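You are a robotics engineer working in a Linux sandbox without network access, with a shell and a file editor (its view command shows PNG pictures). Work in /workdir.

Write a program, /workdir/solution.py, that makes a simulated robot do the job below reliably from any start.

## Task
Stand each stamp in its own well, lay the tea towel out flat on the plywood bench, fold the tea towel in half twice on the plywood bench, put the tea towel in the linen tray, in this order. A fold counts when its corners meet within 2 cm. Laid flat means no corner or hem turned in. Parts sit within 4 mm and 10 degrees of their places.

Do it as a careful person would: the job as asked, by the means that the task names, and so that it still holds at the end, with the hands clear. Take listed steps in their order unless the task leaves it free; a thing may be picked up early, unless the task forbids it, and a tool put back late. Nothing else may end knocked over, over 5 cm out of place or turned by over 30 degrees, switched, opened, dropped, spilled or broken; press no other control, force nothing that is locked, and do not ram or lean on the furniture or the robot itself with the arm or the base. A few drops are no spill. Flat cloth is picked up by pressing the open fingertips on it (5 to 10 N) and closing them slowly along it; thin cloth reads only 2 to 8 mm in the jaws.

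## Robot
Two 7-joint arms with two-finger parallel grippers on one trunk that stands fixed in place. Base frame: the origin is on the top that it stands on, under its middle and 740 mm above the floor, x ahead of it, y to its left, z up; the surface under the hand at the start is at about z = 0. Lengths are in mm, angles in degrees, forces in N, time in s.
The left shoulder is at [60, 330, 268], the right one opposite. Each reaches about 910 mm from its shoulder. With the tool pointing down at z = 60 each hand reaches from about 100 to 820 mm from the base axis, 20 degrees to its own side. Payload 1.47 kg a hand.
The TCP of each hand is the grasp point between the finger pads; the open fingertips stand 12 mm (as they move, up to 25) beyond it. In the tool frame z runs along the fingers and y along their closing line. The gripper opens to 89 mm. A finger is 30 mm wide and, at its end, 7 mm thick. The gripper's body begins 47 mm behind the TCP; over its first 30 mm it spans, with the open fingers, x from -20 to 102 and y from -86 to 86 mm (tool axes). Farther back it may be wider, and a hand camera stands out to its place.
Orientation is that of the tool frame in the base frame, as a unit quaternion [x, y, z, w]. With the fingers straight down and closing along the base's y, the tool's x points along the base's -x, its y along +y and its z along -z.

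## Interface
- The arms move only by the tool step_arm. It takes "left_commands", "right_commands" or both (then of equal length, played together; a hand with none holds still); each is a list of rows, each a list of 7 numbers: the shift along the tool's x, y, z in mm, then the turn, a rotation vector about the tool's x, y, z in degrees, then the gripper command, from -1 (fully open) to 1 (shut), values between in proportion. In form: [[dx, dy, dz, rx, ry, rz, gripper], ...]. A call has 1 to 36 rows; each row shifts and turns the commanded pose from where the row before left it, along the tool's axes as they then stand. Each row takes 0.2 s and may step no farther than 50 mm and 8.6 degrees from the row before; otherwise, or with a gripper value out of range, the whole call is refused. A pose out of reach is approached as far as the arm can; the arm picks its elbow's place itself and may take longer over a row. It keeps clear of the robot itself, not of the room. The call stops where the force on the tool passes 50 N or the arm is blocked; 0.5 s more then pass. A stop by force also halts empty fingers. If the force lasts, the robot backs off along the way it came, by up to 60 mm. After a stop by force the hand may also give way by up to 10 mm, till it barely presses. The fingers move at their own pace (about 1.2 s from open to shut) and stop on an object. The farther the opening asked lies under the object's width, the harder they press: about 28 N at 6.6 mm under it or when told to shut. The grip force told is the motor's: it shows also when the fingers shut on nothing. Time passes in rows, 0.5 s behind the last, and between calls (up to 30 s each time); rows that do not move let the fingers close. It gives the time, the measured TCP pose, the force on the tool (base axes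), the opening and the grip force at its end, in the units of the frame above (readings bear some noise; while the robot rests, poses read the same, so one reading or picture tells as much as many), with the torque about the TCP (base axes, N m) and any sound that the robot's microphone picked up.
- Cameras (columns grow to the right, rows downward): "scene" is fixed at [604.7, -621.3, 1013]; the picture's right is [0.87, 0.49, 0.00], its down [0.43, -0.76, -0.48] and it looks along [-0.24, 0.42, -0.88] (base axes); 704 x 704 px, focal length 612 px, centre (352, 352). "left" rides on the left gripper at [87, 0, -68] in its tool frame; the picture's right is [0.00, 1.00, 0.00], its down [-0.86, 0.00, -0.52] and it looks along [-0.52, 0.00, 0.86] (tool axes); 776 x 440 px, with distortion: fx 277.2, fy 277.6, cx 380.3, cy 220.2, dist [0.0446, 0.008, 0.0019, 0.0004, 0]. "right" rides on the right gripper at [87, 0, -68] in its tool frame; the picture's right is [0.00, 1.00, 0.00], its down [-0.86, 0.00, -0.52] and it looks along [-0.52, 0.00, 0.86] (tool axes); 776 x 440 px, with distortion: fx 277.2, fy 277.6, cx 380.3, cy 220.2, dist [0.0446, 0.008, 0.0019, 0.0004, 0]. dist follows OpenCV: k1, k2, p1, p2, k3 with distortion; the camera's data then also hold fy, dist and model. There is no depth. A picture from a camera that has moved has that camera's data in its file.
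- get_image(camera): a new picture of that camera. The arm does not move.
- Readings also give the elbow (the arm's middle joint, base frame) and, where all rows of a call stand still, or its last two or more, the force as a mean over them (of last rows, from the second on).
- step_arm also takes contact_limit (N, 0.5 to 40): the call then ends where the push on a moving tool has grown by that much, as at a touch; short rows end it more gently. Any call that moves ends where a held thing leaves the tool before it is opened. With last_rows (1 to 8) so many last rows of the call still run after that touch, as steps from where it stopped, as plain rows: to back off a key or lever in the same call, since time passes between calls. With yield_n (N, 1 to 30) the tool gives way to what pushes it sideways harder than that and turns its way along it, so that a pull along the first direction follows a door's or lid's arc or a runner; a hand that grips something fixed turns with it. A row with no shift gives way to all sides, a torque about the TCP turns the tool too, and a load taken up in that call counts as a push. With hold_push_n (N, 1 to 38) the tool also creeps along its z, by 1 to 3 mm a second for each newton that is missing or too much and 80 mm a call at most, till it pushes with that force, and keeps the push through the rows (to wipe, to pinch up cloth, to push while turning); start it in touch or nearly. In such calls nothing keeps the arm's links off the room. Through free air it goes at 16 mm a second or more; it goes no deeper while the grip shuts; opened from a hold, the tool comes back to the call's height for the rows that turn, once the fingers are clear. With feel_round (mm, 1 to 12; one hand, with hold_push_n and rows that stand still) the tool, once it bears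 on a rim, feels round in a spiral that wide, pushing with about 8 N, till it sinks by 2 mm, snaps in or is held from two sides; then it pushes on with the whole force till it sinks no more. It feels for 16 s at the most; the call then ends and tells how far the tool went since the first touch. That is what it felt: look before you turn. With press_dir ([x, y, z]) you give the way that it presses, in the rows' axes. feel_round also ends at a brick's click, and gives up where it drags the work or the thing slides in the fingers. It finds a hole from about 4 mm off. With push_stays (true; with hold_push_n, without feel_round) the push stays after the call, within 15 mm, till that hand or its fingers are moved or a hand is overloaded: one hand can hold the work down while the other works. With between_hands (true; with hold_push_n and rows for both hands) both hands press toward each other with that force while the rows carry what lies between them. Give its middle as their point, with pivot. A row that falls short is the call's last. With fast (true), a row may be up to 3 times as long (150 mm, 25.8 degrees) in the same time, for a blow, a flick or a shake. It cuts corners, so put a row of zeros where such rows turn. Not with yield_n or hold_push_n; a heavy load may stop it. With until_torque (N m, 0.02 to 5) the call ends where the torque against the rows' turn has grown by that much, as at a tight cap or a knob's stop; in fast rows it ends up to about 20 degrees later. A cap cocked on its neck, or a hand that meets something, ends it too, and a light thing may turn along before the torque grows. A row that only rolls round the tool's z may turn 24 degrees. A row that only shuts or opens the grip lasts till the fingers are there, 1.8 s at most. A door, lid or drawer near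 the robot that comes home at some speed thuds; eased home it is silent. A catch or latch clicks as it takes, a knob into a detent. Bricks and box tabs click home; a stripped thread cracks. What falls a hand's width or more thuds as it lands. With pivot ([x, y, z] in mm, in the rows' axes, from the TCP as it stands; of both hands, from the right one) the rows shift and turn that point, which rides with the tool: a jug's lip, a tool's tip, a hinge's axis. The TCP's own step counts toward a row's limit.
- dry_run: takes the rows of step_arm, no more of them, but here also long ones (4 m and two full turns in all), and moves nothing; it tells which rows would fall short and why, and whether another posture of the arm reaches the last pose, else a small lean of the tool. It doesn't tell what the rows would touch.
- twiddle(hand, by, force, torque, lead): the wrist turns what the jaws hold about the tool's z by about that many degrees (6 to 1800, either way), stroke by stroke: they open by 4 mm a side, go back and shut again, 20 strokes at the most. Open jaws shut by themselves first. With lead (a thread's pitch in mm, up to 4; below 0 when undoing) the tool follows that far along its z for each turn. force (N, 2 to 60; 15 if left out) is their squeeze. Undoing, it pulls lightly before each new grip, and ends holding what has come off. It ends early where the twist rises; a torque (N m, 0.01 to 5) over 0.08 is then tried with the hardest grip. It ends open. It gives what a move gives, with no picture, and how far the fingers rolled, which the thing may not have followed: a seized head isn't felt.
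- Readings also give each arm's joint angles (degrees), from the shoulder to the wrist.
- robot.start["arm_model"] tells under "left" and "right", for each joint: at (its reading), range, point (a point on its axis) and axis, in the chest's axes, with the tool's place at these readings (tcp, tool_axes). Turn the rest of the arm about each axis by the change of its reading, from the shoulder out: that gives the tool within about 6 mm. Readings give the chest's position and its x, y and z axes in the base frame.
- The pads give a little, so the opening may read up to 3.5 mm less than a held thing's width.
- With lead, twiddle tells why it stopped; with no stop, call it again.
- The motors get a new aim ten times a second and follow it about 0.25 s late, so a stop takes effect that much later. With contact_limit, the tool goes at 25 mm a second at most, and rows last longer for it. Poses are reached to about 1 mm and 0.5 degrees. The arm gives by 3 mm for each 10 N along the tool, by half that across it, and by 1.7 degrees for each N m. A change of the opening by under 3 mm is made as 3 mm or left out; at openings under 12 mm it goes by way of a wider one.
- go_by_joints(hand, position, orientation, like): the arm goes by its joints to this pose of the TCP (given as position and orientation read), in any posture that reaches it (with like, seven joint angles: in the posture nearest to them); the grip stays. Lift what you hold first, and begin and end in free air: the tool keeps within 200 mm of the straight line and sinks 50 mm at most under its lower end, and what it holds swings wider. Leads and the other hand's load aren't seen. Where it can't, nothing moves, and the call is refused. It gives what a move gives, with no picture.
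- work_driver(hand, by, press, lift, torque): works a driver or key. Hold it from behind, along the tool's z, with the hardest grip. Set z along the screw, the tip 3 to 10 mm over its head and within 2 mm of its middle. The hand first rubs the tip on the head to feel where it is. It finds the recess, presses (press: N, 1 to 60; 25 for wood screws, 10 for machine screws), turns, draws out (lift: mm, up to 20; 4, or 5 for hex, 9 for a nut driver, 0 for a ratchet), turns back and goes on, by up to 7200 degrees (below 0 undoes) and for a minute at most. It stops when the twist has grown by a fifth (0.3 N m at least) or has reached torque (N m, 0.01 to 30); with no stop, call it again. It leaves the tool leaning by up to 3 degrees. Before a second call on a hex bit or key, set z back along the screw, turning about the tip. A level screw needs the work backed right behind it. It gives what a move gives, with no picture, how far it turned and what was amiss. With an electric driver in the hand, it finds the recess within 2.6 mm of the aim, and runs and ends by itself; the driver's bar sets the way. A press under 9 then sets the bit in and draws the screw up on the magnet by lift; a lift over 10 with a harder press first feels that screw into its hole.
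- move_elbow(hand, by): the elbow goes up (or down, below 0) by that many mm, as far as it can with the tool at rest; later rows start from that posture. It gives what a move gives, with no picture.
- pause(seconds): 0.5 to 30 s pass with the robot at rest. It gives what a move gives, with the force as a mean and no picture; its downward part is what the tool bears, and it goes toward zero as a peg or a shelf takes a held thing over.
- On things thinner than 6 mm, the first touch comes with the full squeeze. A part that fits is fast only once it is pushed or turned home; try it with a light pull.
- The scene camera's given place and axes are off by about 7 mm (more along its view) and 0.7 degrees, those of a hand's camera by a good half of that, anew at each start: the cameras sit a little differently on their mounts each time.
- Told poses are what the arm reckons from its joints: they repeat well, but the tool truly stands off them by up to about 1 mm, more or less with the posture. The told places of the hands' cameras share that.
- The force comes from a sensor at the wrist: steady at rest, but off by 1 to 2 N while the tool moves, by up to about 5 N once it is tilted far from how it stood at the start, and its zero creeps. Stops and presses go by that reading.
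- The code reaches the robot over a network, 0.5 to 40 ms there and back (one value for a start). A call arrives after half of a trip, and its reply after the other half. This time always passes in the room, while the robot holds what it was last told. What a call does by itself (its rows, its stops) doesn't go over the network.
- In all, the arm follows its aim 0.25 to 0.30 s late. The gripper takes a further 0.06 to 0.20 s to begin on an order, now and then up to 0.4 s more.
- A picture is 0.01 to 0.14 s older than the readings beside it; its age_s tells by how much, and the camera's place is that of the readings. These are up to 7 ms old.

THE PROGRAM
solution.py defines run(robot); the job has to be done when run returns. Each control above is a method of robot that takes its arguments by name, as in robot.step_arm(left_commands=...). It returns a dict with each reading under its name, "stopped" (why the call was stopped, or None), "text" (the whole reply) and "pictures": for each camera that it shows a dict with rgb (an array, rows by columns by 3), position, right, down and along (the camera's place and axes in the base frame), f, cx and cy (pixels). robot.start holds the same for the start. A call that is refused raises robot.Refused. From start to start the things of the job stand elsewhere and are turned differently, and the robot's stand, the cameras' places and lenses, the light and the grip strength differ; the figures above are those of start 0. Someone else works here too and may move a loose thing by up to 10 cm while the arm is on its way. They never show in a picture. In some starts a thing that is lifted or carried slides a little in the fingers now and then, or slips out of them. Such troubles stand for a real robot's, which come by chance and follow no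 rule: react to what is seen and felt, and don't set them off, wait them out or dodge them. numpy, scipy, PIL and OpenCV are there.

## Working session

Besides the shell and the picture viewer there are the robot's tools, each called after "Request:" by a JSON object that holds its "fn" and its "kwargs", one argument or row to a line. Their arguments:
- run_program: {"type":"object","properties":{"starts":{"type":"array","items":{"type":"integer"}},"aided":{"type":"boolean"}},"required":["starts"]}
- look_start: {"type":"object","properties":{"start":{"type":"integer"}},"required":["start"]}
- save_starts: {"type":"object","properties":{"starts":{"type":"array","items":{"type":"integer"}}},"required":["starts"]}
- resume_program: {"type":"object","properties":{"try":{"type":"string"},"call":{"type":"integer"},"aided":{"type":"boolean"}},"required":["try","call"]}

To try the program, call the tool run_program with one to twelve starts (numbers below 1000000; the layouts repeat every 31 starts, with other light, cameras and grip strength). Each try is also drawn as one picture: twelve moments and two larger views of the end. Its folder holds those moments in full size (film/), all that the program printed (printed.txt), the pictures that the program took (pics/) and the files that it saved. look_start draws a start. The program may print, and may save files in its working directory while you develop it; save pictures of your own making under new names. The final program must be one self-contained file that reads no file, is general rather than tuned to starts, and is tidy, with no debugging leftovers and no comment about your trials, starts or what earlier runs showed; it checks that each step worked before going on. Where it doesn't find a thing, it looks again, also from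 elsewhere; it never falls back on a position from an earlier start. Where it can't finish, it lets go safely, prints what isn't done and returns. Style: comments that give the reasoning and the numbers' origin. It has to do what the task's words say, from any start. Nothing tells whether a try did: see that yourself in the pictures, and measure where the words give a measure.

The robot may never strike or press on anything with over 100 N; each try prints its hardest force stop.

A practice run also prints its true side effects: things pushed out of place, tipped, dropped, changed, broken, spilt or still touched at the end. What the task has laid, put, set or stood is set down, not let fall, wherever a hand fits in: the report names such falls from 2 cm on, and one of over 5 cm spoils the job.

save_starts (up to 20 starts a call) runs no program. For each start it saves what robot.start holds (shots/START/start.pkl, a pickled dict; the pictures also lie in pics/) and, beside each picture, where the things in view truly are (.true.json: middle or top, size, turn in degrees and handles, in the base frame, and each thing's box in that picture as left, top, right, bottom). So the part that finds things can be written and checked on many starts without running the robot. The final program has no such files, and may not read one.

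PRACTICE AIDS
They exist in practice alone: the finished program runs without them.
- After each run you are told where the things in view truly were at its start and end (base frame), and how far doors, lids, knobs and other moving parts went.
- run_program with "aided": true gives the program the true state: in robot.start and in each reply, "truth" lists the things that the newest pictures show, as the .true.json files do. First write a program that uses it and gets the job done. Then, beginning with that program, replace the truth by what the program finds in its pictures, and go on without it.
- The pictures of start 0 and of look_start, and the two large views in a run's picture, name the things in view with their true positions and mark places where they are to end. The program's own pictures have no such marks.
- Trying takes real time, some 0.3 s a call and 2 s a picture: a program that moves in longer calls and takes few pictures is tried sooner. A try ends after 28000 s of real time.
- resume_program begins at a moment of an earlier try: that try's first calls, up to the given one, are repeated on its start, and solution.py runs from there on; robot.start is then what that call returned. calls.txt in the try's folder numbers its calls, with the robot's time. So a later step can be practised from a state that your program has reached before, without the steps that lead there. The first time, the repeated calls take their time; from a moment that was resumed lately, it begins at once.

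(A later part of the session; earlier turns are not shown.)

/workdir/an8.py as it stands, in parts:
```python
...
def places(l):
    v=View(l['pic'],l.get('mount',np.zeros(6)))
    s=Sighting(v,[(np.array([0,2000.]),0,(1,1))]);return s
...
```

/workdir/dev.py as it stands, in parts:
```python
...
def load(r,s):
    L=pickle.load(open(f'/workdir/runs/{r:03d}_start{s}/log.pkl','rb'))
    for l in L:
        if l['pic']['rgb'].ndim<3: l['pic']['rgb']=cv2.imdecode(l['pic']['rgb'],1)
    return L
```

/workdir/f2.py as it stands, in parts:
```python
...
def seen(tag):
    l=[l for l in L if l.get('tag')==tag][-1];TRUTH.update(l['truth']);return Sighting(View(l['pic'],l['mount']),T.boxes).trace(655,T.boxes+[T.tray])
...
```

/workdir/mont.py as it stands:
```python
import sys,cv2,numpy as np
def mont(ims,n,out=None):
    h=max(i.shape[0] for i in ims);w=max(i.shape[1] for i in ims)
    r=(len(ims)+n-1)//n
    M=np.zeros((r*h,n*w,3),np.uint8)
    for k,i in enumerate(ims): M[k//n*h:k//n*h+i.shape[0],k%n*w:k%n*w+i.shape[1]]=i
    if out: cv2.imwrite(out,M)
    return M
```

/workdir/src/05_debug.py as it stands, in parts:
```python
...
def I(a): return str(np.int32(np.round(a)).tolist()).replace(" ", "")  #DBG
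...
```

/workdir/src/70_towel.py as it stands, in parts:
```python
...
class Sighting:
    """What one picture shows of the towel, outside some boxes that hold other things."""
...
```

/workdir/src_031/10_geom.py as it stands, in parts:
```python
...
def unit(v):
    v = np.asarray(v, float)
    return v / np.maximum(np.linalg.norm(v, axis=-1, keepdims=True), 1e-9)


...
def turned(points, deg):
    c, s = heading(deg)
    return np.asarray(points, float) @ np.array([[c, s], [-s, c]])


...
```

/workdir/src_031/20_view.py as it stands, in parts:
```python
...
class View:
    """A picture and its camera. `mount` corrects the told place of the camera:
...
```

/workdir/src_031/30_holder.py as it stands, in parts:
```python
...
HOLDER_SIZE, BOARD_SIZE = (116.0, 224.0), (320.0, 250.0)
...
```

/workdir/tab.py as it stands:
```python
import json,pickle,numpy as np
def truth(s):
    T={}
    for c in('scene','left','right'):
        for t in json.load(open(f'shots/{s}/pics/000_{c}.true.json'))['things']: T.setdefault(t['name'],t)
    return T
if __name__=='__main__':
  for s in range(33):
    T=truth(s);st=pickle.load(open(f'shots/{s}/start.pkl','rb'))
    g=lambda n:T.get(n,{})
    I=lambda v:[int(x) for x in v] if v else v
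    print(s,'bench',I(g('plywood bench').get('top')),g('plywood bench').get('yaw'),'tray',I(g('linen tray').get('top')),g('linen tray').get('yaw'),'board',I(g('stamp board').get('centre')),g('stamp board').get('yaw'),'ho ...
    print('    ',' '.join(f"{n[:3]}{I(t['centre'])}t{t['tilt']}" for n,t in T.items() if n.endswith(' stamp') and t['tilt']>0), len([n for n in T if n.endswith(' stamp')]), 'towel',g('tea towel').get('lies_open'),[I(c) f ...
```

View /workdir/v/b.jpg

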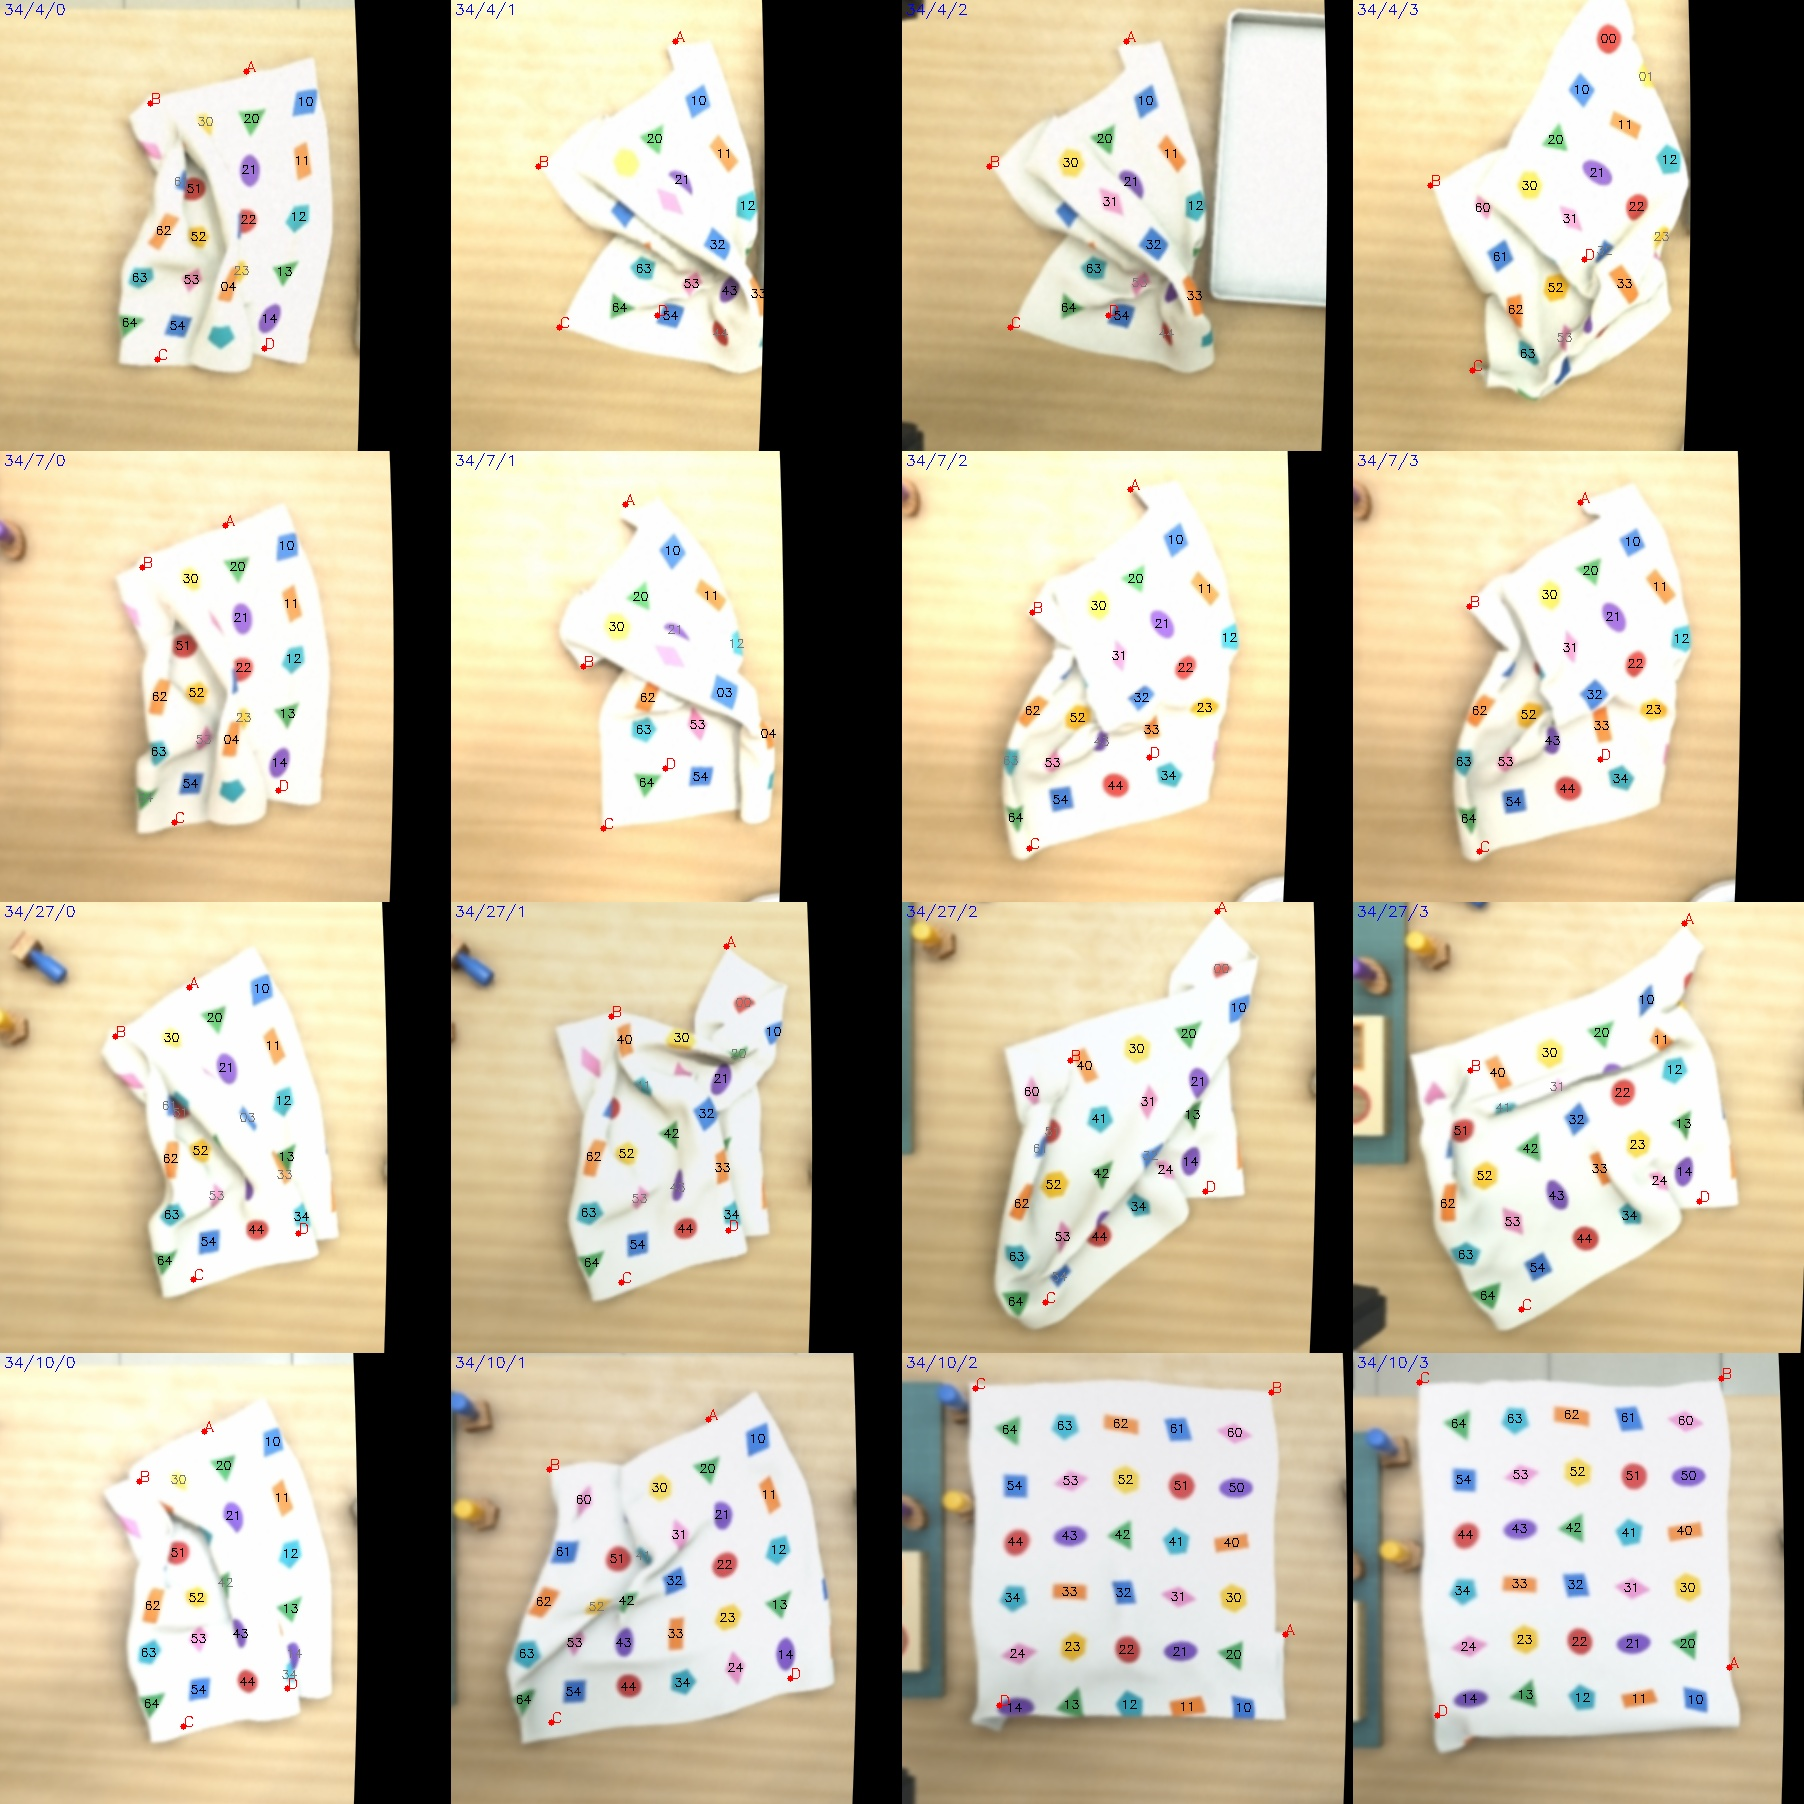

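View /workdir/v/a.jpg

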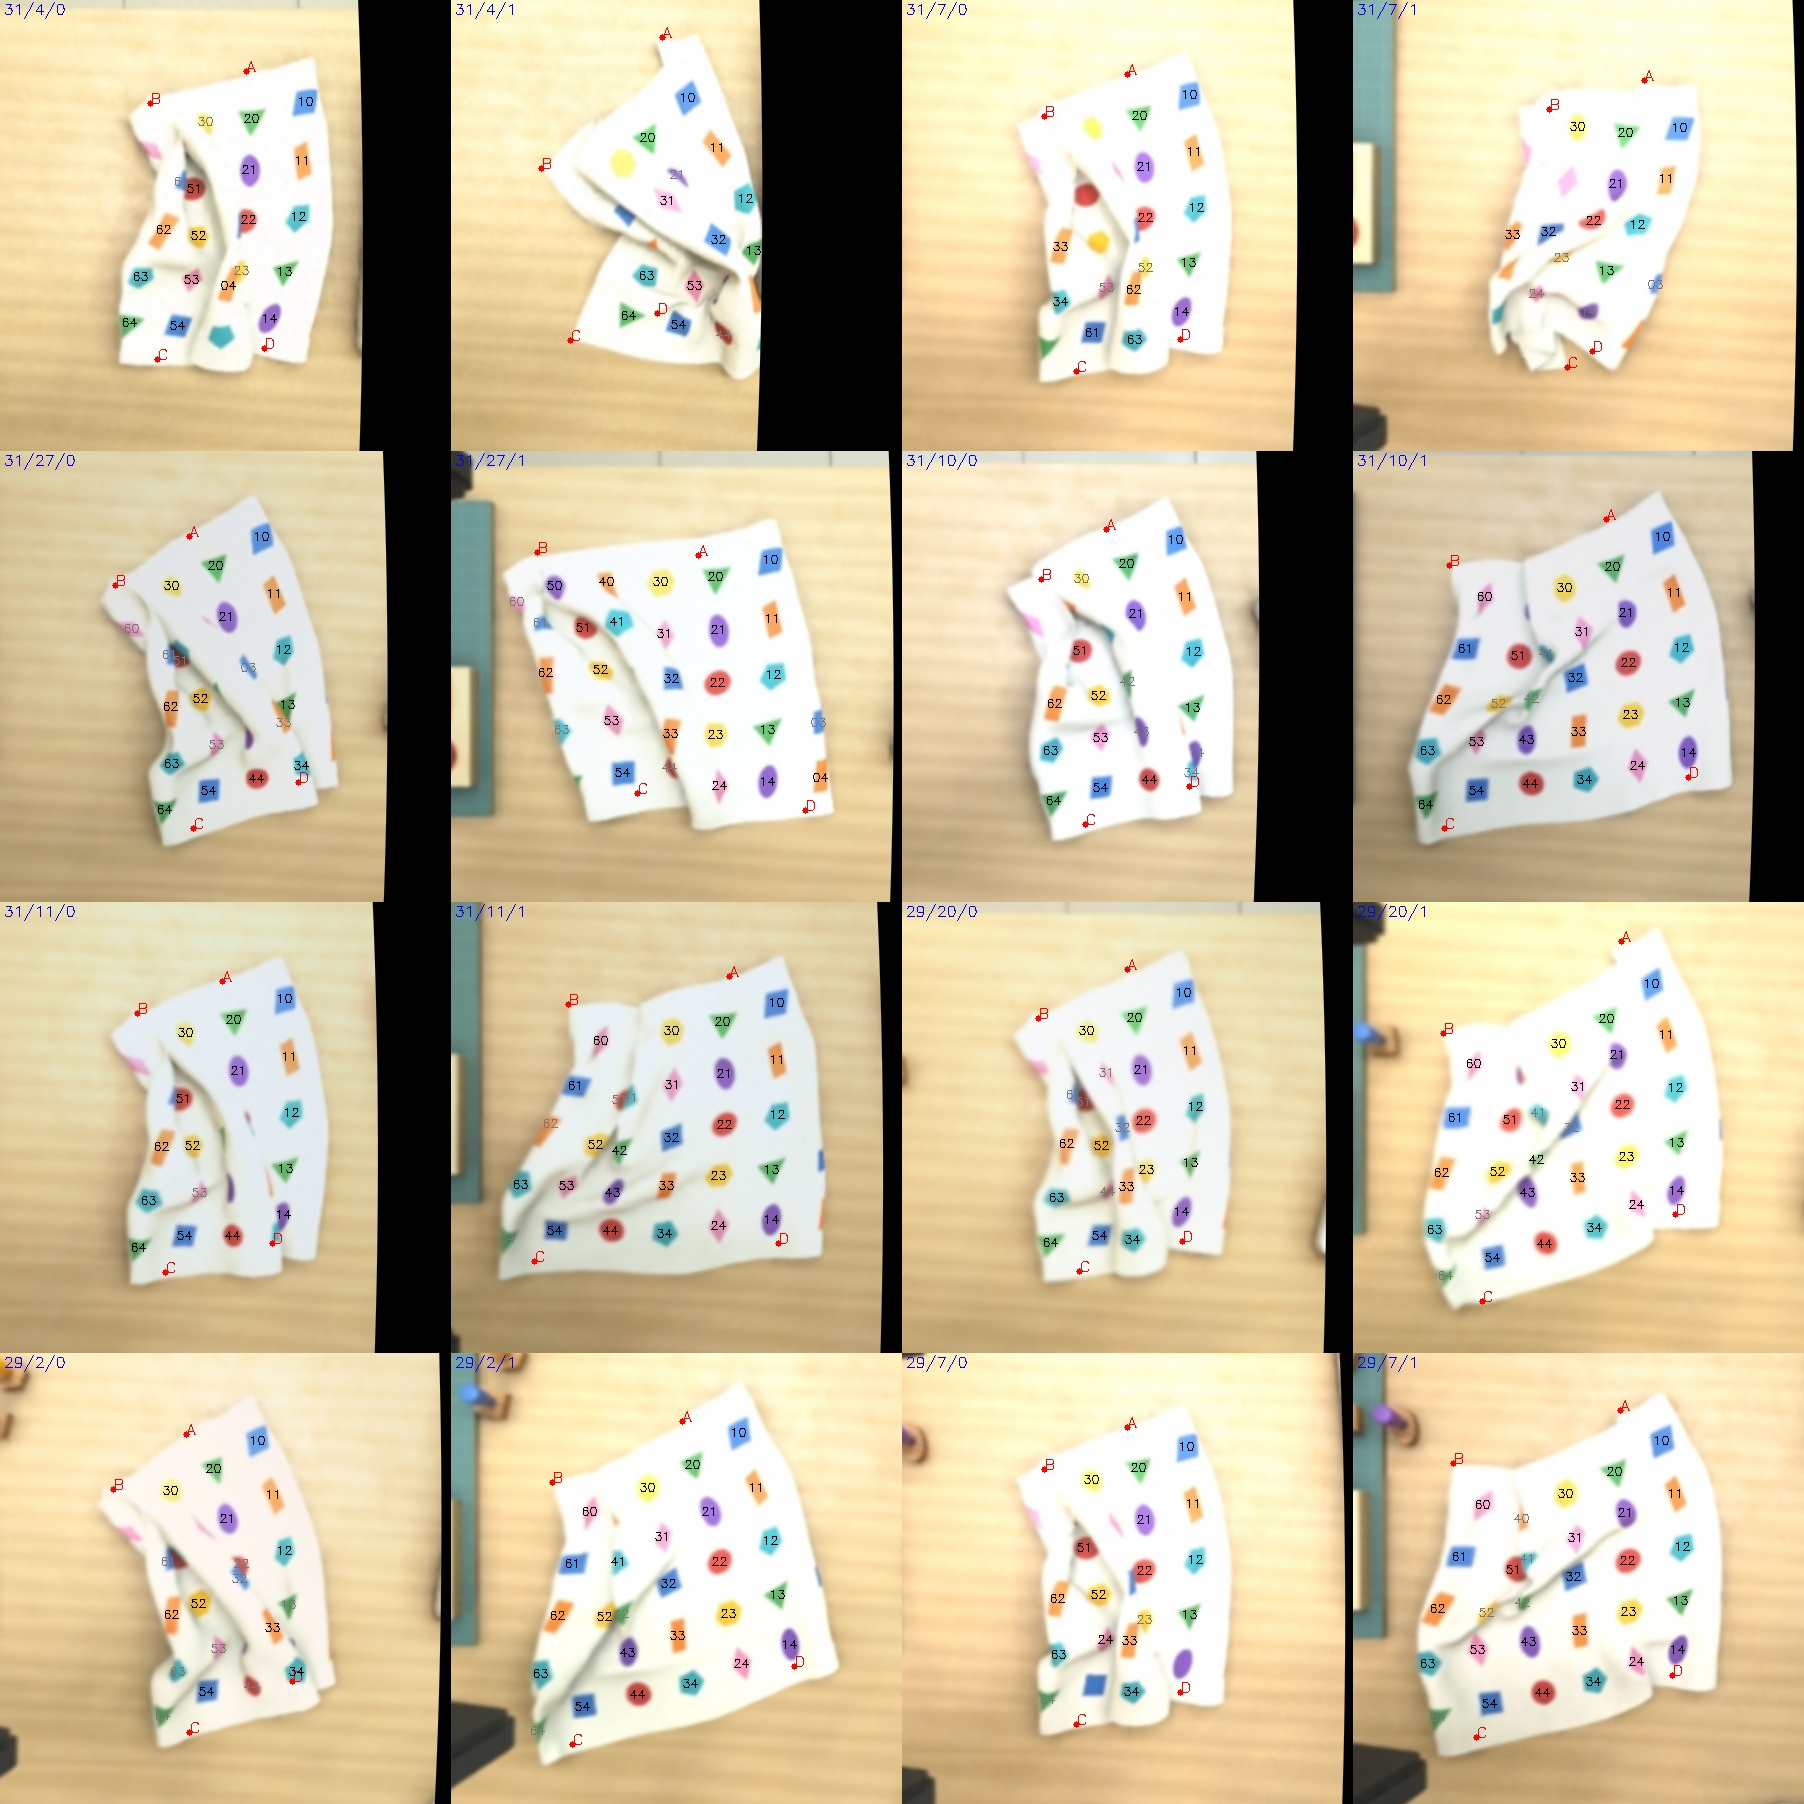

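```bash
cd /workdir && cat dev.py; cat p2.py; python3 p2.py 34 0,1,3,6,10,12,17,18,22 2>&1 | head -60; grep -h "EXP F1 \|EXP F2 \|EXP T \|hang slant\|EXP slant" runs/034_start{0,1,3,6,10,12,17,18,22}/printed.txt
```

```text
import glob,pickle,time,json,os,sys
from mont import mont
for _f in sorted(glob.glob('/workdir/src/[0-8]*.py')): exec(compile(open(_f).read(),_f,'exec'),globals())
np.set_printoptions(precision=2,suppress=True,linewidth=200)
from tab import truth
S8=[2,3,4,6,8,9,18,20,25,28]
def log(s,r=8): return pickle.load(open(f'/workdir/runs/{r:03d}_start{s}/log.pkl','rb'))

def load(r,s):
    L=pickle.load(open(f'/workdir/runs/{r:03d}_start{s}/log.pkl','rb'))
    for l in L:
        if l['pic']['rgb'].ndim<3: l['pic']['rgb']=cv2.imdecode(l['pic']['rgb'],1)
    return L
from dev import *
r=int(sys.argv[1])
for s in map(int,sys.argv[2].split(',')):
    L=load(r,s);k=[i for i,l in enumerate(L) if l.get('tag')=='apex']
    if not k: continue
    o=[]
    for l in L[:k[0]]:
        t=l['truth'].get('tea towel')
        if t and l.get('tag') in ('S','hover','out','held','hang'):
            c=np.array(t['own_corners']);d=lambda i,j:np.linalg.norm(c[i]-c[j])
            if min(d(0,1),d(2,3))>400: o.append('%s@%d:%.0f(%d,%d)'%(l['tag'],l['now']['time'],(d(0,2)-d(1,3))*.87,d(0,1),d(2,3)))
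    print(s,*o[-11:])
0 S@209:23(440,437) hover@221:23(440,437) S@237:-1(430,436) hover@249:-1(430,436) S@263:-2(430,436) hover@275:-2(430,436) S@289:-2(429,436) hover@300:-2(429,436) out@310:-0(436,437) held@329:-0(434,434) hang@339:8(438,435)
1 S@222:23(437,438) hover@233:23(437,438) S@249:0(432,439) hover@259:0(432,439) S@273:-1(431,438) hover@284:-1(431,438) S@297:-1(431,439) hover@308:-1(431,439) out@318:-0(435,436) held@330:2(433,436) hang@342:5(436,438)
3 S@204:28(438,432) hover@215:28(438,432) S@231:9(423,420) hover@242:9(423,420) S@257:6(424,422) hover@268:6(424,422) S@282:7(424,422) hover@293:7(424,422) out@303:13(428,414) held@315:13(434,417) hang@326:19(437,419)
6 S@230:26(438,431) hover@243:26(438,431) S@259:-0(429,432) hover@272:-0(429,432) S@287:-1(427,434) hover@299:-1(427,434) S@314:-1(426,435) hover@326:-1(426,435) out@336:2(433,435) held@348:5(434,433) hang@359:12(435,432)
10 hang@256:20(430,428) S@284:19(434,431) hover@297:19(434,431) S@316:20(436,435) hover@329:20(436,435) S@344:-5(426,432) hover@354:-5(426,432) out@364:-8(423,433) held@376:-1(433,432) hang@387:5(436,432)
12 hang@221:28(434,433) S@250:23(436,432) hover@264:23(436,432) S@283:24(439,436) hover@295:24(439,436) S@311:-3(427,432) hover@322:-3(427,432) out@333:-5(428,435) held@345:3(436,432) hang@355:7(438,438)
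17 hang@147:24(433,424) S@174:19(435,431) hover@187:19(435,431) S@201:23(438,434) hover@213:23(438,434) S@227:-2(429,434) hover@238:-2(429,434) out@248:-3(428,434) held@260:5(433,431) hang@271:5(437,438)
18 hang@255:25(436,415) S@317:33(439,426) hover@329:33(439,426) S@345:8(435,414) hover@357:8(435,414) hang@390:7(437,403)
22 S@220:25(439,438) hover@231:25(439,438) S@246:-2(430,435) hover@257:-2(430,435) S@270:-3(429,436) hover@281:-3(429,436) S@294:-3(429,436) hover@305:-3(429,436) out@315:3(434,431) held@326:1(432,433) hang@337:11(438,437)
EXP hang slant 22.5
EXP slant 22.2 true 23.2 [441,438,308,304] 209.6
EXP slant 0.3 true -0.7 [431,436,310,306] 237.8
EXP slant 0.5 true -1.7 [430,436,310,306] 263.6
EXP slant -1.1 true -1.9 [429,436,310,306] 289.6
EXP hang slant 8.3
EXP F1 left [-3,2,1] right [5,0,5]
EXP F2 D [-1,4,-1] A [-8,18,4] B [-6,1,4] MAX 20
EXP hang slant 24.3
EXP slant 24.1 true 23.0 [438,438,310,304] 222.1
EXP slant 1.7 true 0.2 [432,439,312,309] 249.3
EXP slant -0.1 true -0.7 [431,438,312,308] 273.6
EXP slant 0.6 true -1.0 [431,439,312,308] 297.8
EXP hang slant 5.3
EXP F1 left [0,-4,6] right [-6,-4,1]
EXP F2 D [5,-17,0] A [-2,-6,3] B [-7,2,2] MAX 23
EXP T D [-42,-126,0] A [-2,-5,2] B [9,-20,3] MAX 132
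EXP hang slant 38.8
EXP slant 24.8 true 28.4 [438,432,304,305] 204.3
EXP slant 2.0 true 8.5 [423,420,301,307] 231.3
EXP slant 1.0 true 6.3 [424,422,302,307] 257.0
EXP slant 0.8 true 7.2 [424,422,303,307] 282.1
EXP hang slant 18.5
EXP F1 left [-10,-9,2] right [13,-3,0]
EXP F2 D [10,10,-2] A [-1,27,15] B [7,-5,13] MAX 33
EXP T D [4,1,-2] A [16,-6,5] B [-13,-5,6] MAX 29
EXP hang slant 27.3
EXP slant 23.2 true 25.7 [439,432,306,306] 230.7
EXP slant 0.1 true -0.3 [429,432,310,307] 259.9
EXP slant -1.1 true -1.3 [428,434,311,306] 287.1
EXP slant -1.6 true -1.2 [427,435,311,305] 314.4
EXP hang slant 12.0
EXP F1 left [-8,7,3] right [12,5,12]
EXP hang slant 20.4
EXP slant 20.8 true 20.1 [437,435,306,300] 316.3
EXP slant -4.6 true -4.7 [426,432,309,303] 344.0
EXP hang slant 4.5
EXP hang slant -18.6
EXP hang slant 28.0
EXP slant 23.5 true 24.0 [439,437,310,300] 283.5
EXP slant -4.3 true -3.4 [428,432,311,305] 311.9
EXP hang slant 7.2
EXP F1 left [-2,5,2] right [9,-2,0]
EXP hang slant 23.7
EXP slant 18.6 true 23.1 [439,435,309,303] 201.7
EXP slant -3.9 true -1.9 [430,434,312,306] 227.7
EXP hang slant 5.3
EXP F1 left [-9,-2,19] right [5,0,0]
EXP F2 D [-1,7,-1] A [4,15,8] B [3,-3,7] MAX 18
EXP T D [8,-4,-1] A [16,-2,5] B [0,-2,4] MAX 16
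EXP hang slant 21.2
EXP hang slant 25.1
EXP slant 21.6 true 32.8 [439,426,300,310] 317.2
EXP slant -3.5 true 8.2 [435,414,298,310] 345.5
EXP hang slant 7.0
EXP F1 left [-24,1,4] right [-4,2,2]
EXP hang slant 30.1
EXP slant 26.9 true 25.0 [439,438,307,309] 220.0
EXP slant -1.1 true -1.9 [430,435,310,310] 246.1
EXP slant -1.0 true -2.9 [429,436,311,309] 270.7
EXP slant 0.9 true -3.3 [429,436,310,310] 294.4
EXP hang slant 10.8
EXP F1 left [10,-2,1] right [-1,1,2]
EXP F2 D [1,-10,-1] A [6,-14,2] B [3,-10,4] MAX 15
EXP T D [-10,2,-1] A [-15,6,2] B [-10,-3,4] MAX 16
```

```bash
cd /workdir && cat p1.py; python3 p1.py 34 0,1,3,6,12,17,22 2>&1 | head -120
```

```text
from dev import *
r=int(sys.argv[1])
for s in map(int,sys.argv[2].split(',')):
    L=load(r,s);k=[i for i,l in enumerate(L) if l.get('tag')=='folded']
    if not k: continue
    print('start',s)
    for l in L[k[0]-1:]:
        t=l['truth'].get('tea towel')
        if t and l.get('tag') in ('laid','folded','F1','out','held','apex','check','F2','T','overtray') :
            c=np.array(t['own_corners']);print('  %-8s %s t=%d 01:%s 32:%s   c0 %s c3 %s'%(l['tag'],l['cam'][0],l['now']['time'],I(c[1]-c[0]),I(c[2]-c[3]),I(c[0]),I(c[3])))
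        if l.get('tag')=='S': break
start 0
  laid     l t=362 01:[13,-1,-31] 32:[16,5,-31]   c0 [572,-194,32] c3 [578,107,32]
  folded   s t=368 01:[-5,0,-5] 32:[3,-2,-1]   c0 [590,-195,6] c3 [591,114,2]
  F1       l t=374 01:[-5,0,-5] 32:[3,-2,-1]   c0 [590,-195,6] c3 [591,114,2]
  F1       l t=405 01:[2,-6,-5] 32:[1,4,-1]   c0 [534,82,6] c3 [230,41,2]
  out      l t=428 01:[-3,-7,-10] 32:[2,3,-1]   c0 [627,59,1] c3 [317,66,2]
  held     s t=440 01:[2,-8,-7] 32:[1,4,-1]   c0 [625,56,23] c3 [318,66,2]
  apex     l t=446 01:[0,-11,-2] 32:[1,4,-1]   c0 [513,53,160] c3 [318,64,2]
  check    l t=451 01:[-1,-11,-3] 32:[1,4,-1]   c0 [353,68,79] c3 [308,63,2]
  laid     s t=458 01:[-5,-10,-5] 32:[1,3,-1]   c0 [327,69,40] c3 [308,64,2]
  laid     l t=458 01:[-5,-10,-5] 32:[1,3,-1]   c0 [327,69,40] c3 [308,64,2]
  folded   s t=466 01:[-2,-17,0] 32:[1,4,-1]   c0 [317,83,6] c3 [309,65,2]
  F2       l t=481 01:[-2,-17,0] 32:[1,4,-1]   c0 [317,83,6] c3 [309,65,2]
  F2       l t=509 01:[-17,5,0] 32:[4,-2,-1]   c0 [580,-3,6] c3 [563,9,2]
  out      l t=538 01:[-17,1,5] 32:[1,0,-9]   c0 [635,26,1] c3 [617,34,2]
  held     s t=550 01:[-16,-2,1] 32:[3,-1,-2]   c0 [634,19,23] c3 [613,26,28]
  overtray l t=560 01:[-13,2,-7] 32:[5,-2,3]   c0 [257,-396,273] c3 [238,-384,266]
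  F2       l t=594 01:[4,-1,-2] 32:[12,4,4]   c0 [228,19,3] c3 [247,35,2]
  F2       l t=629 01:[-5,2,-5] 32:[-14,-45,1]   c0 [628,2,3] c3 [622,-28,0]
  F2       l t=657 01:[-5,3,-5] 32:[-14,-43,1]   c0 [637,17,-3] c3 [630,-13,-1]
start 1
  laid     l t=373 01:[21,1,-32] 32:[15,-6,-28]   c0 [616,157,33] c3 [629,-144,29]
  folded   s t=379 01:[0,4,-6] 32:[6,4,-1]   c0 [637,154,7] c3 [638,-154,2]
  F1       l t=385 01:[0,4,-6] 32:[6,4,-1]   c0 [637,154,7] c3 [638,-154,2]
  F1       l t=419 01:[-3,-3,0] 32:[-4,5,-1]   c0 [279,71,1] c3 [581,129,2]
  out      l t=445 01:[-6,-8,0] 32:[-4,6,-3]   c0 [366,104,1] c3 [675,102,-2]
  held     s t=457 01:[-7,-11,0] 32:[-9,9,6]   c0 [382,117,1] c3 [678,95,10]
  apex     l t=464 01:[-7,-12,0] 32:[1,12,1]   c0 [381,117,1] c3 [565,95,151]
  check    l t=468 01:[-5,-13,0] 32:[2,12,4]   c0 [377,118,1] c3 [416,105,66]
  laid     s t=474 01:[-7,-17,0] 32:[4,8,7]   c0 [379,121,1] c3 [388,106,27]
  laid     l t=474 01:[-7,-17,0] 32:[4,8,7]   c0 [379,121,1] c3 [388,106,27]
  folded   s t=482 01:[-6,-17,0] 32:[5,8,-1]   c0 [377,119,1] c3 [379,113,4]
  F2       l t=497 01:[-6,-17,0] 32:[5,8,-1]   c0 [377,119,1] c3 [379,113,4]
  F2       l t=525 01:[-17,7,0] 32:[8,-7,-1]   c0 [622,66,1] c3 [615,65,4]
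  out      l t=553 01:[-18,3,2] 32:[9,-5,-2]   c0 [676,85,-1] c3 [670,82,3]
  held     s t=567 01:[-10,10,-13] 32:[12,-6,-3]   c0 [672,83,14] c3 [672,79,13]
  overtray l t=577 01:[119,-85,-145] 32:[13,-11,4]   c0 [312,-328,260] c3 [311,-332,256]
  laid     s t=585 01:[18,-109,-35] 32:[17,1,-5]   c0 [497,-252,40] c3 [499,-256,35]
  T        r t=605 01:[13,-132,0] 32:[16,-9,1]   c0 [502,-229,5] c3 [502,-235,7]
start 3
  laid     l t=349 01:[0,-3,-30] 32:[17,12,-18]   c0 [573,-261,31] c3 [581,31,19]
  folded   s t=355 01:[-13,3,0] 32:[10,9,-2]   c0 [586,-267,1] c3 [588,34,3]
  F1       l t=361 01:[-13,3,0] 32:[10,9,-2]   c0 [586,-267,1] c3 [588,34,3]
  F1       l t=394 01:[0,-13,0] 32:[-11,9,-2]   c0 [543,12,1] c3 [250,-32,3]
  out      l t=418 01:[-1,-12,1] 32:[-9,10,-2]   c0 [625,-42,-11] c3 [330,-40,3]
  held     s t=430 01:[0,-13,-9] 32:[-9,10,-2]   c0 [627,-41,23] c3 [330,-40,3]
  F1       l t=442 01:[1,-13,2] 32:[-9,10,-2]   c0 [624,-36,-12] c3 [330,-40,3]
  F1       l t=469 01:[0,-15,0] 32:[-9,11,-2]   c0 [559,-46,1] c3 [261,-52,3]
  out      l t=493 01:[1,-13,2] 32:[-9,10,-2]   c0 [623,-41,-10] c3 [327,-48,3]
  held     s t=505 01:[1,-14,-10] 32:[-9,10,-2]   c0 [624,-44,22] c3 [328,-47,3]
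  apex     l t=512 01:[0,-18,-6] 32:[-10,10,-2]   c0 [516,-44,158] c3 [327,-48,3]
  check    l t=516 01:[-3,-16,-7] 32:[-10,9,-2]   c0 [350,-39,76] c3 [321,-47,3]
  laid     s t=522 01:[-6,-14,-9] 32:[-10,10,-2]   c0 [326,-41,42] c3 [320,-48,3]
  laid     l t=522 01:[-7,-14,-9] 32:[-10,10,-2]   c0 [326,-41,42] c3 [320,-48,3]
  folded   s t=530 01:[-8,-32,-2] 32:[-10,10,-2]   c0 [321,-21,18] c3 [320,-48,3]
  F2       l t=545 01:[-8,-32,-2] 32:[-10,10,-2]   c0 [321,-21,18] c3 [320,-48,3]
  F2       l t=575 01:[-30,14,-2] 32:[11,8,-2]   c0 [592,-108,17] c3 [566,-100,3]
  out      l t=624 01:[-30,6,16] 32:[1,10,-12]   c0 [648,-78,-8] c3 [618,-78,-6]
  held     s t=637 01:[-32,2,2] 32:[1,3,0]   c0 [646,-84,23] c3 [627,-79,26]
  overtray l t=646 01:[-18,20,-15] 32:[3,0,2]   c0 [275,-361,279] c3 [267,-347,272]
  laid     s t=656 01:[-30,6,-8] 32:[2,2,1]   c0 [440,-386,47] c3 [422,-379,45]
  T        r t=675 01:[-29,6,1] 32:[4,0,-2]   c0 [458,-377,12] c3 [443,-368,7]
start 6
  laid     l t=381 01:[-3,-4,-25] 32:[17,1,-31]   c0 [518,-204,26] c3 [526,97,32]
  folded   s t=386 01:[-12,-5,-12] 32:[8,-7,-3]   c0 [527,-203,13] c3 [535,105,4]
  F1       l t=393 01:[-12,-5,-12] 32:[8,-7,-3]   c0 [527,-203,13] c3 [535,105,4]
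  F1       l t=424 01:[7,-11,-12] 32:[6,12,-2]   c0 [486,62,13] c3 [182,21,3]
  out      l t=448 01:[-4,-13,-19] 32:[8,10,-2]   c0 [578,8,3] c3 [269,16,3]
  held     s t=460 01:[8,-13,-10] 32:[8,10,-2]   c0 [573,6,25] c3 [269,16,3]
  apex     l t=467 01:[0,-21,0] 32:[7,11,-2]   c0 [466,8,159] c3 [267,14,3]
  check    l t=471 01:[-5,-20,-3] 32:[6,11,-2]   c0 [304,25,78] c3 [255,13,3]
  F1       l t=498 01:[0,-28,3] 32:[6,12,-2]   c0 [239,19,3] c3 [252,7,3]
start 12
  laid     l t=376 01:[4,-3,-29] 32:[15,3,-28]   c0 [522,-221,30] c3 [531,77,29]
  folded   s t=381 01:[-9,2,0] 32:[2,-5,-2]   c0 [535,-226,1] c3 [544,85,3]
  F1       l t=388 01:[-9,2,0] 32:[2,-5,-2]   c0 [535,-226,1] c3 [544,85,3]
  F1       l t=420 01:[1,-11,0] 32:[10,9,-4]   c0 [494,55,1] c3 [225,48,5]
  out      l t=444 01:[-1,-10,-1] 32:[9,10,-4]   c0 [575,8,-8] c3 [269,16,5]
  held     s t=456 01:[3,-12,-9] 32:[9,10,-3]   c0 [574,8,24] c3 [269,16,4]
  apex     l t=462 01:[0,-15,-3] 32:[9,11,-4]   c0 [467,9,159] c3 [267,15,5]
  check    l t=467 01:[-3,-15,-5] 32:[8,12,-4]   c0 [299,26,78] c3 [256,14,5]
start 17
  laid     l t=292 01:[3,-3,-26] 32:[17,5,-28]   c0 [623,-270,27] c3 [628,28,29]
  folded   s t=298 01:[-5,0,0] 32:[9,2,-19]   c0 [631,-273,1] c3 [636,31,20]
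  F1       l t=304 01:[-5,0,0] 32:[9,2,-19]   c0 [631,-273,1] c3 [636,31,20]
  F1       l t=336 01:[3,-6,0] 32:[2,7,-1]   c0 [585,13,1] c3 [281,-32,2]
  out      l t=360 01:[0,-5,-2] 32:[3,6,-1]   c0 [674,-43,-8] c3 [368,-37,2]
  held     s t=372 01:[3,-8,-7] 32:[2,7,-1]   c0 [675,-47,19] c3 [370,-37,2]
  apex     l t=379 01:[1,-13,-2] 32:[2,7,-1]   c0 [564,-48,160] c3 [368,-38,2]
  check    l t=384 01:[-2,-13,-2] 32:[2,7,-1]   c0 [392,-35,77] c3 [359,-38,2]
  laid     s t=389 01:[-7,-11,-5] 32:[1,7,-2]   c0 [373,-34,38] c3 [361,-37,3]
  laid     l t=389 01:[-7,-11,-5] 32:[1,7,-2]   c0 [373,-34,38] c3 [361,-37,3]
  folded   s t=397 01:[1,-18,-1] 32:[1,7,-1]   c0 [357,-22,10] c3 [361,-37,2]
  F2       l t=416 01:[1,-18,-1] 32:[1,7,-1]   c0 [357,-22,10] c3 [361,-37,2]
  F2       l t=444 01:[-19,2,-1] 32:[7,-2,-1]   c0 [634,-97,10] c3 [617,-97,2]
  out      l t=495 01:[-19,-2,6] 32:[4,-1,-8]   c0 [688,-71,2] c3 [671,-74,-1]
  held     s t=507 01:[-18,-2,-1] 32:[6,-1,-1]   c0 [687,-78,24] c3 [669,-78,20]
  overtray l t=516 01:[-10,7,-14] 32:[5,-5,4]   c0 [322,-354,281] c3 [314,-347,266]
  laid     s t=526 01:[-14,-1,-7] 32:[8,0,2]   c0 [528,-356,48] c3 [514,-356,39]
  T        r t=545 01:[-16,0,-1] 32:[8,-4,-1]   c0 [551,-346,11] c3 [535,-344,6]
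start 22
  laid     l t=359 01:[8,4,-30] 32:[14,-7,-29]   c0 [629,111,31] c3 [634,-189,30]
  folded   s t=364 01:[-10,2,-1] 32:[1,-1,-2]   c0 [647,113,2] c3 [647,-195,3]
  F1       l t=372 01:[-10,2,-1] 32:[1,-1,-2]   c0 [647,113,2] c3 [647,-195,3]
  F1       l t=403 01:[-1,-11,-1] 32:[1,2,-2]   c0 [283,46,2] c3 [584,98,3]
  out      l t=428 01:[-3,-10,-1] 32:[1,2,-2]   c0 [367,79,2] c3 [671,74,-4]
  held     s t=441 01:[-3,-10,-2] 32:[-1,3,1]   c0 [374,84,3] c3 [677,68,11]
  apex     l t=447 01:[-2,-10,-1] 32:[1,3,1]   c0 [374,85,2] c3 [566,65,152]
  check    l t=452 01:[-2,-11,-1] 32:[1,3,2]   c0 [373,86,2] c3 [399,70,67]
  laid     s t=457 01:[-2,-11,-2] 32:[0,2,2]   c0 [374,86,3] c3 [381,74,28]
  laid     l t=457 01:[-2,-11,-2] 32:[0,2,2]   c0 [374,86,3] c3 [381,74,28]
  folded   s t=465 01:[-1,-10,-1] 32:[4,4,2]   c0 [373,85,2] c3 [366,71,4]
  F2       l t=479 01:[-1,-10,-1] 32:[4,4,2]   c0 [373,85,2] c3 [366,71,4]
  F2       l t=507 01:[-10,3,-1] 32:[2,-4,2]   c0 [631,27,2] c3 [619,35,4]
  out      l t=535 01:[-11,0,0] 32:[3,-3,1]   c0 [685,49,-3] c3 [672,54,4]
  held     s t=547 01:[-12,0,0] 32:[7,-5,-3]   c0 [684,42,22] c3 [670,46,27]
  overtray l t=556 01:[-4,6,-8] 32:[3,-10,2]   c0 [308,-273,275] c3 [301,-260,270]
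  laid     s t=565 01:[-10,2,-4] 32:[10,-6,-2]   c0 [511,-310,42] c3 [496,-305,43]
  T        r t=584 01:[-9,4,-1] 32:[4,-10,2]   c0 [532,-301,6] c3 [518,-292,8]
```

```bash
cd /workdir && cat > q1.py <<'E'
from dev import *
def sight(L,l):
    b=[t for m in L for n_,t in m['truth'].items() if n_=='stamp board'][0];bc=np.array((b.get('centre') or b['top'])[:2])
    return Sighting(View(l['pic'],l.get('mount',np.zeros(6))),[(bc,0.0,BOARD_SIZE)])
if __name__=='__main__':
  for r in map(int,sys.argv[1].split(',')):
    for d in sorted(glob.glob('runs/%03d_start*'%r)):
        s=int(d.split('start')[1])
        try: L=load(r,s)
        except Exception as e: continue
        S=[l for l in L if l.get('tag')=='S' and 'tea towel' in l['truth']][:7];out=[];last=None;n=0
        for l in S:
            try: seen=sight(L,l)
            except Exception: continue
            t=l['truth']['tea towel'];c=np.array(t['own_corners'])
            k=seen.shares>.5
            if k.sum()<25 and k[[5,9,10,14]].all() and not out:
                v=unit(seen.places[9]-seen.places[5]);u=turned(v,90);u*=np.sign(u@(seen.places[14]-seen.places[9]))
                last=(I((c[3,:2]-seen.places[9])@np.array([u,v]).T),I((c[0,:2]-seen.places[5])@np.array([u,v]).T),int(k[19]))
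            if k.sum()>=34:
                out.append(I([np.linalg.norm(c[i,:2]-seen.places[j]) for i,j in ((0,0),(1,30),(2,34),(3,4))])+'z%d'%c[3,2])
        print(r,s,last,*out[:3],flush=True)
E
(python3 q1.py 34,29,27 > /tmp/o1 & python3 q1.py 31,28,26 > /tmp/o2; wait); cat /tmp/o1 /tmp/o2
```

```text
34 0 ('[5,27]', '[62,-21]', 0) [64,57,62,62]z1 [65,58,62,61]z2 [64,57,63,62]z2
34 1 ('[4,29]', '[63,-15]', 1) [60,59,64,60]z-2 [60,59,64,60]z1 [61,61,65,62]z1
34 10 None [60,58,61,57]z1 [63,58,61,57]z2
34 12 ('[3,29]', '[66,-22]', 0) [60,59,64,59]z-1 [63,58,64,60]z2 [63,57,65,61]z2
34 17 ('[6,27]', '[66,-19]', 1) [60,57,62,61]z8 [64,57,63,60]z9 [63,57,63,63]z9
34 18 ('[4,27]', '[59,-21]', 0) [65,58,43,46]z10 [65,59,62,47]z10 [65,58,61,46]z10
34 22 ('[3,29]', '[62,-17]', 0) [60,59,66,59]z-2 [61,60,67,59]z1 [61,60,67,60]z1
34 27 ('[-9,33]', '[-55,-67]', 1)
34 3 ('[6,28]', '[64,-18]', 0) [63,58,63,47]z-4 [64,58,63,53]z1 [63,58,63,45]z1
34 4 None
34 6 ('[8,25]', '[64,-25]', 0) [63,57,64,60]z1 [65,56,64,60]z2 [65,56,64,63]z2
34 7 None
29 0 ('[5,28]', '[60,-21]', 0) [63,59,61,60]z1 [65,59,62,61]z2
29 1 ('[4,29]', '[62,-15]', 1) [63,60,64,60]z-2 [63,60,64,60]z1
29 12 ('[4,29]', '[64,-23]', 0) [43,49,51,45]z2 [52,60,66,58]z-7
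29 2 ('[1,22]', '[53,-25]', 1) [60,61,62,60]z-2 [63,60,62,60]z1
29 20 ('[3,24]', '[26,-46]', 1) [61,57,61,49]z-9 [59,57,62,61]z1
29 27 ('[40,30]', '[76,-25]', 1) [64,58,61,57]z0 [65,58,62,56]z1
29 3 ('[6,28]', '[62,-18]', 0) [62,58,64,60]z2 [64,58,65,59]z2
29 7 ('[7,26]', '[43,-33]', 1) [59,59,61,54]z2 [62,57,63,54]z9
27 0 ('[5,27]', '[61,-21]', 0) [62,58,65,62]z1
27 1 ('[4,30]', '[60,-15]', 1) [64,57,61,65]z1
27 18 ('[5,29]', '[58,-20]', 0) [62,60,62,59]z2
27 22 ('[4,29]', '[60,-18]', 0) [62,61,66,59]z1
27 26 ('[5,28]', '[67,-19]', 0) [65,56,40,60]z1 [65,60,61,58]z5 [65,60,62,58]z5
27 30 ('[6,26]', '[71,-16]', 0) [66,59,60,58]z1
27 31 ('[7,29]', '[60,-20]', 0) [64,58,62,66]z1
27 32 ('[3,29]', '[57,-15]', 1) [64,50,63,59]z1
27 36 ('[-17,26]', '[48,-21]', 1) [64,59,61,61]z2
27 49 ('[4,26]', '[58,-23]', 0) [63,59,61,55]z1
27 5 ('[1,25]', '[50,-23]', 1) [59,57,56,57]z1
27 57 ('[4,29]', '[64,-18]', 0) [64,56,62,51]z11
31 10 None [66,57,51,62]z1 [65,58,59,63]z1
31 11 ('[-8,24]', '[48,-26]', 1) [61,55,60,60]z2 [63,56,60,60]z2 [63,56,61,61]z2
31 12 ('[2,28]', '[66,-23]', 0) [58,60,64,60]z5 [63,60,63,61]z5 [63,60,64,62]z5
31 18 ('[4,28]', '[59,-21]', 0) [60,61,62,58]z1 [64,60,63,58]z2 [63,60,63,61]z2
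31 22 ('[4,30]', '[62,-16]', 0) [63,54,52,66]z2 [65,55,62,66]z1 [65,57,63,65]z1
31 27 ('[-39,29]', '[74,-3]', 0) [65,58,61,60]z-2 [66,57,60,60]z1 [66,59,61,60]z1
31 29 None
31 3 ('[6,28]', '[64,-19]', 0) [60,58,61,46]z-7 [63,58,61,53]z1 [63,57,61,54]z1
31 4 None
31 6 ('[8,26]', '[64,-24]', 0) [63,56,60,38]z31 [64,56,60,38]z31 [61,56,58,53]z20
31 7 ('[-2,2]', '[70,-30]', 0) [63,57,63,61]z6 [65,57,63,61]z6 [64,57,63,62]z6
31 8 None
28 0 ('[5,27]', '[60,-21]', 0) [64,59,63,60]z1
28 1 ('[4,29]', '[60,-14]', 1) [60,59,64,57]z1
28 18 ('[5,29]', '[58,-21]', 0) [63,60,63,58]z3
28 22 ('[3,29]', '[60,-17]', 0) [61,61,67,57]z1
28 26 ('[5,28]', '[66,-18]', 0) [66,59,61,57]z1
28 30 ('[7,26]', '[70,-17]', 0) [67,59,60,60]z1
28 31 ('[5,28]', '[60,-21]', 0) [64,58,64,60]z1
28 32 ('[3,29]', '[57,-15]', 1) [64,57,65,64]z3
28 36 ('[-7,23]', '[50,-25]', 1) [65,57,59,60]z1
28 49 ('[4,27]', '[57,-22]', 0) [63,60,63,61]z1
28 5 ('[-2,27]', '[55,-19]', 1) [64,55,61,64]z5
28 57 ('[4,29]', '[63,-18]', 0) [64,59,65,63]z1
26 0 ('[4,28]', '[60,-21]', 0) [65,50,53,58]z1
26 1 ('[3,30]', '[60,-14]', 1) [62,55,55,57]z1
26 18 ('[5,28]', '[57,-21]', 0) [63,50,59,60]z8
26 22 ('[4,29]', '[60,-18]', 0) [63,49,59,57]z1
26 26 ('[6,28]', '[66,-19]', 0) [61,59,61,47]z17
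26 30 ('[6,26]', '[71,-16]', 0) [68,37,61,61]z1 [67,37,61,61]z1
26 31 ('[7,29]', '[60,-19]', 0) [63,49,58,56]z10
26 32 ('[2,29]', '[57,-14]', 1) [61,45,61,62]z1
26 36 ('[-9,24]', '[51,-23]', 1) [60,57,63,44]z2 [60,56,64,44]z2 [66,47,54,59]z1
26 49 ('[4,26]', '[58,-23]', 0) [67,36,51,54]z6
26 5 ('[-9,26]', '[55,-19]', 1) [62,41,63,57]z1
26 57 ('[4,29]', '[63,-18]', 0) [62,50,56,59]z1
```

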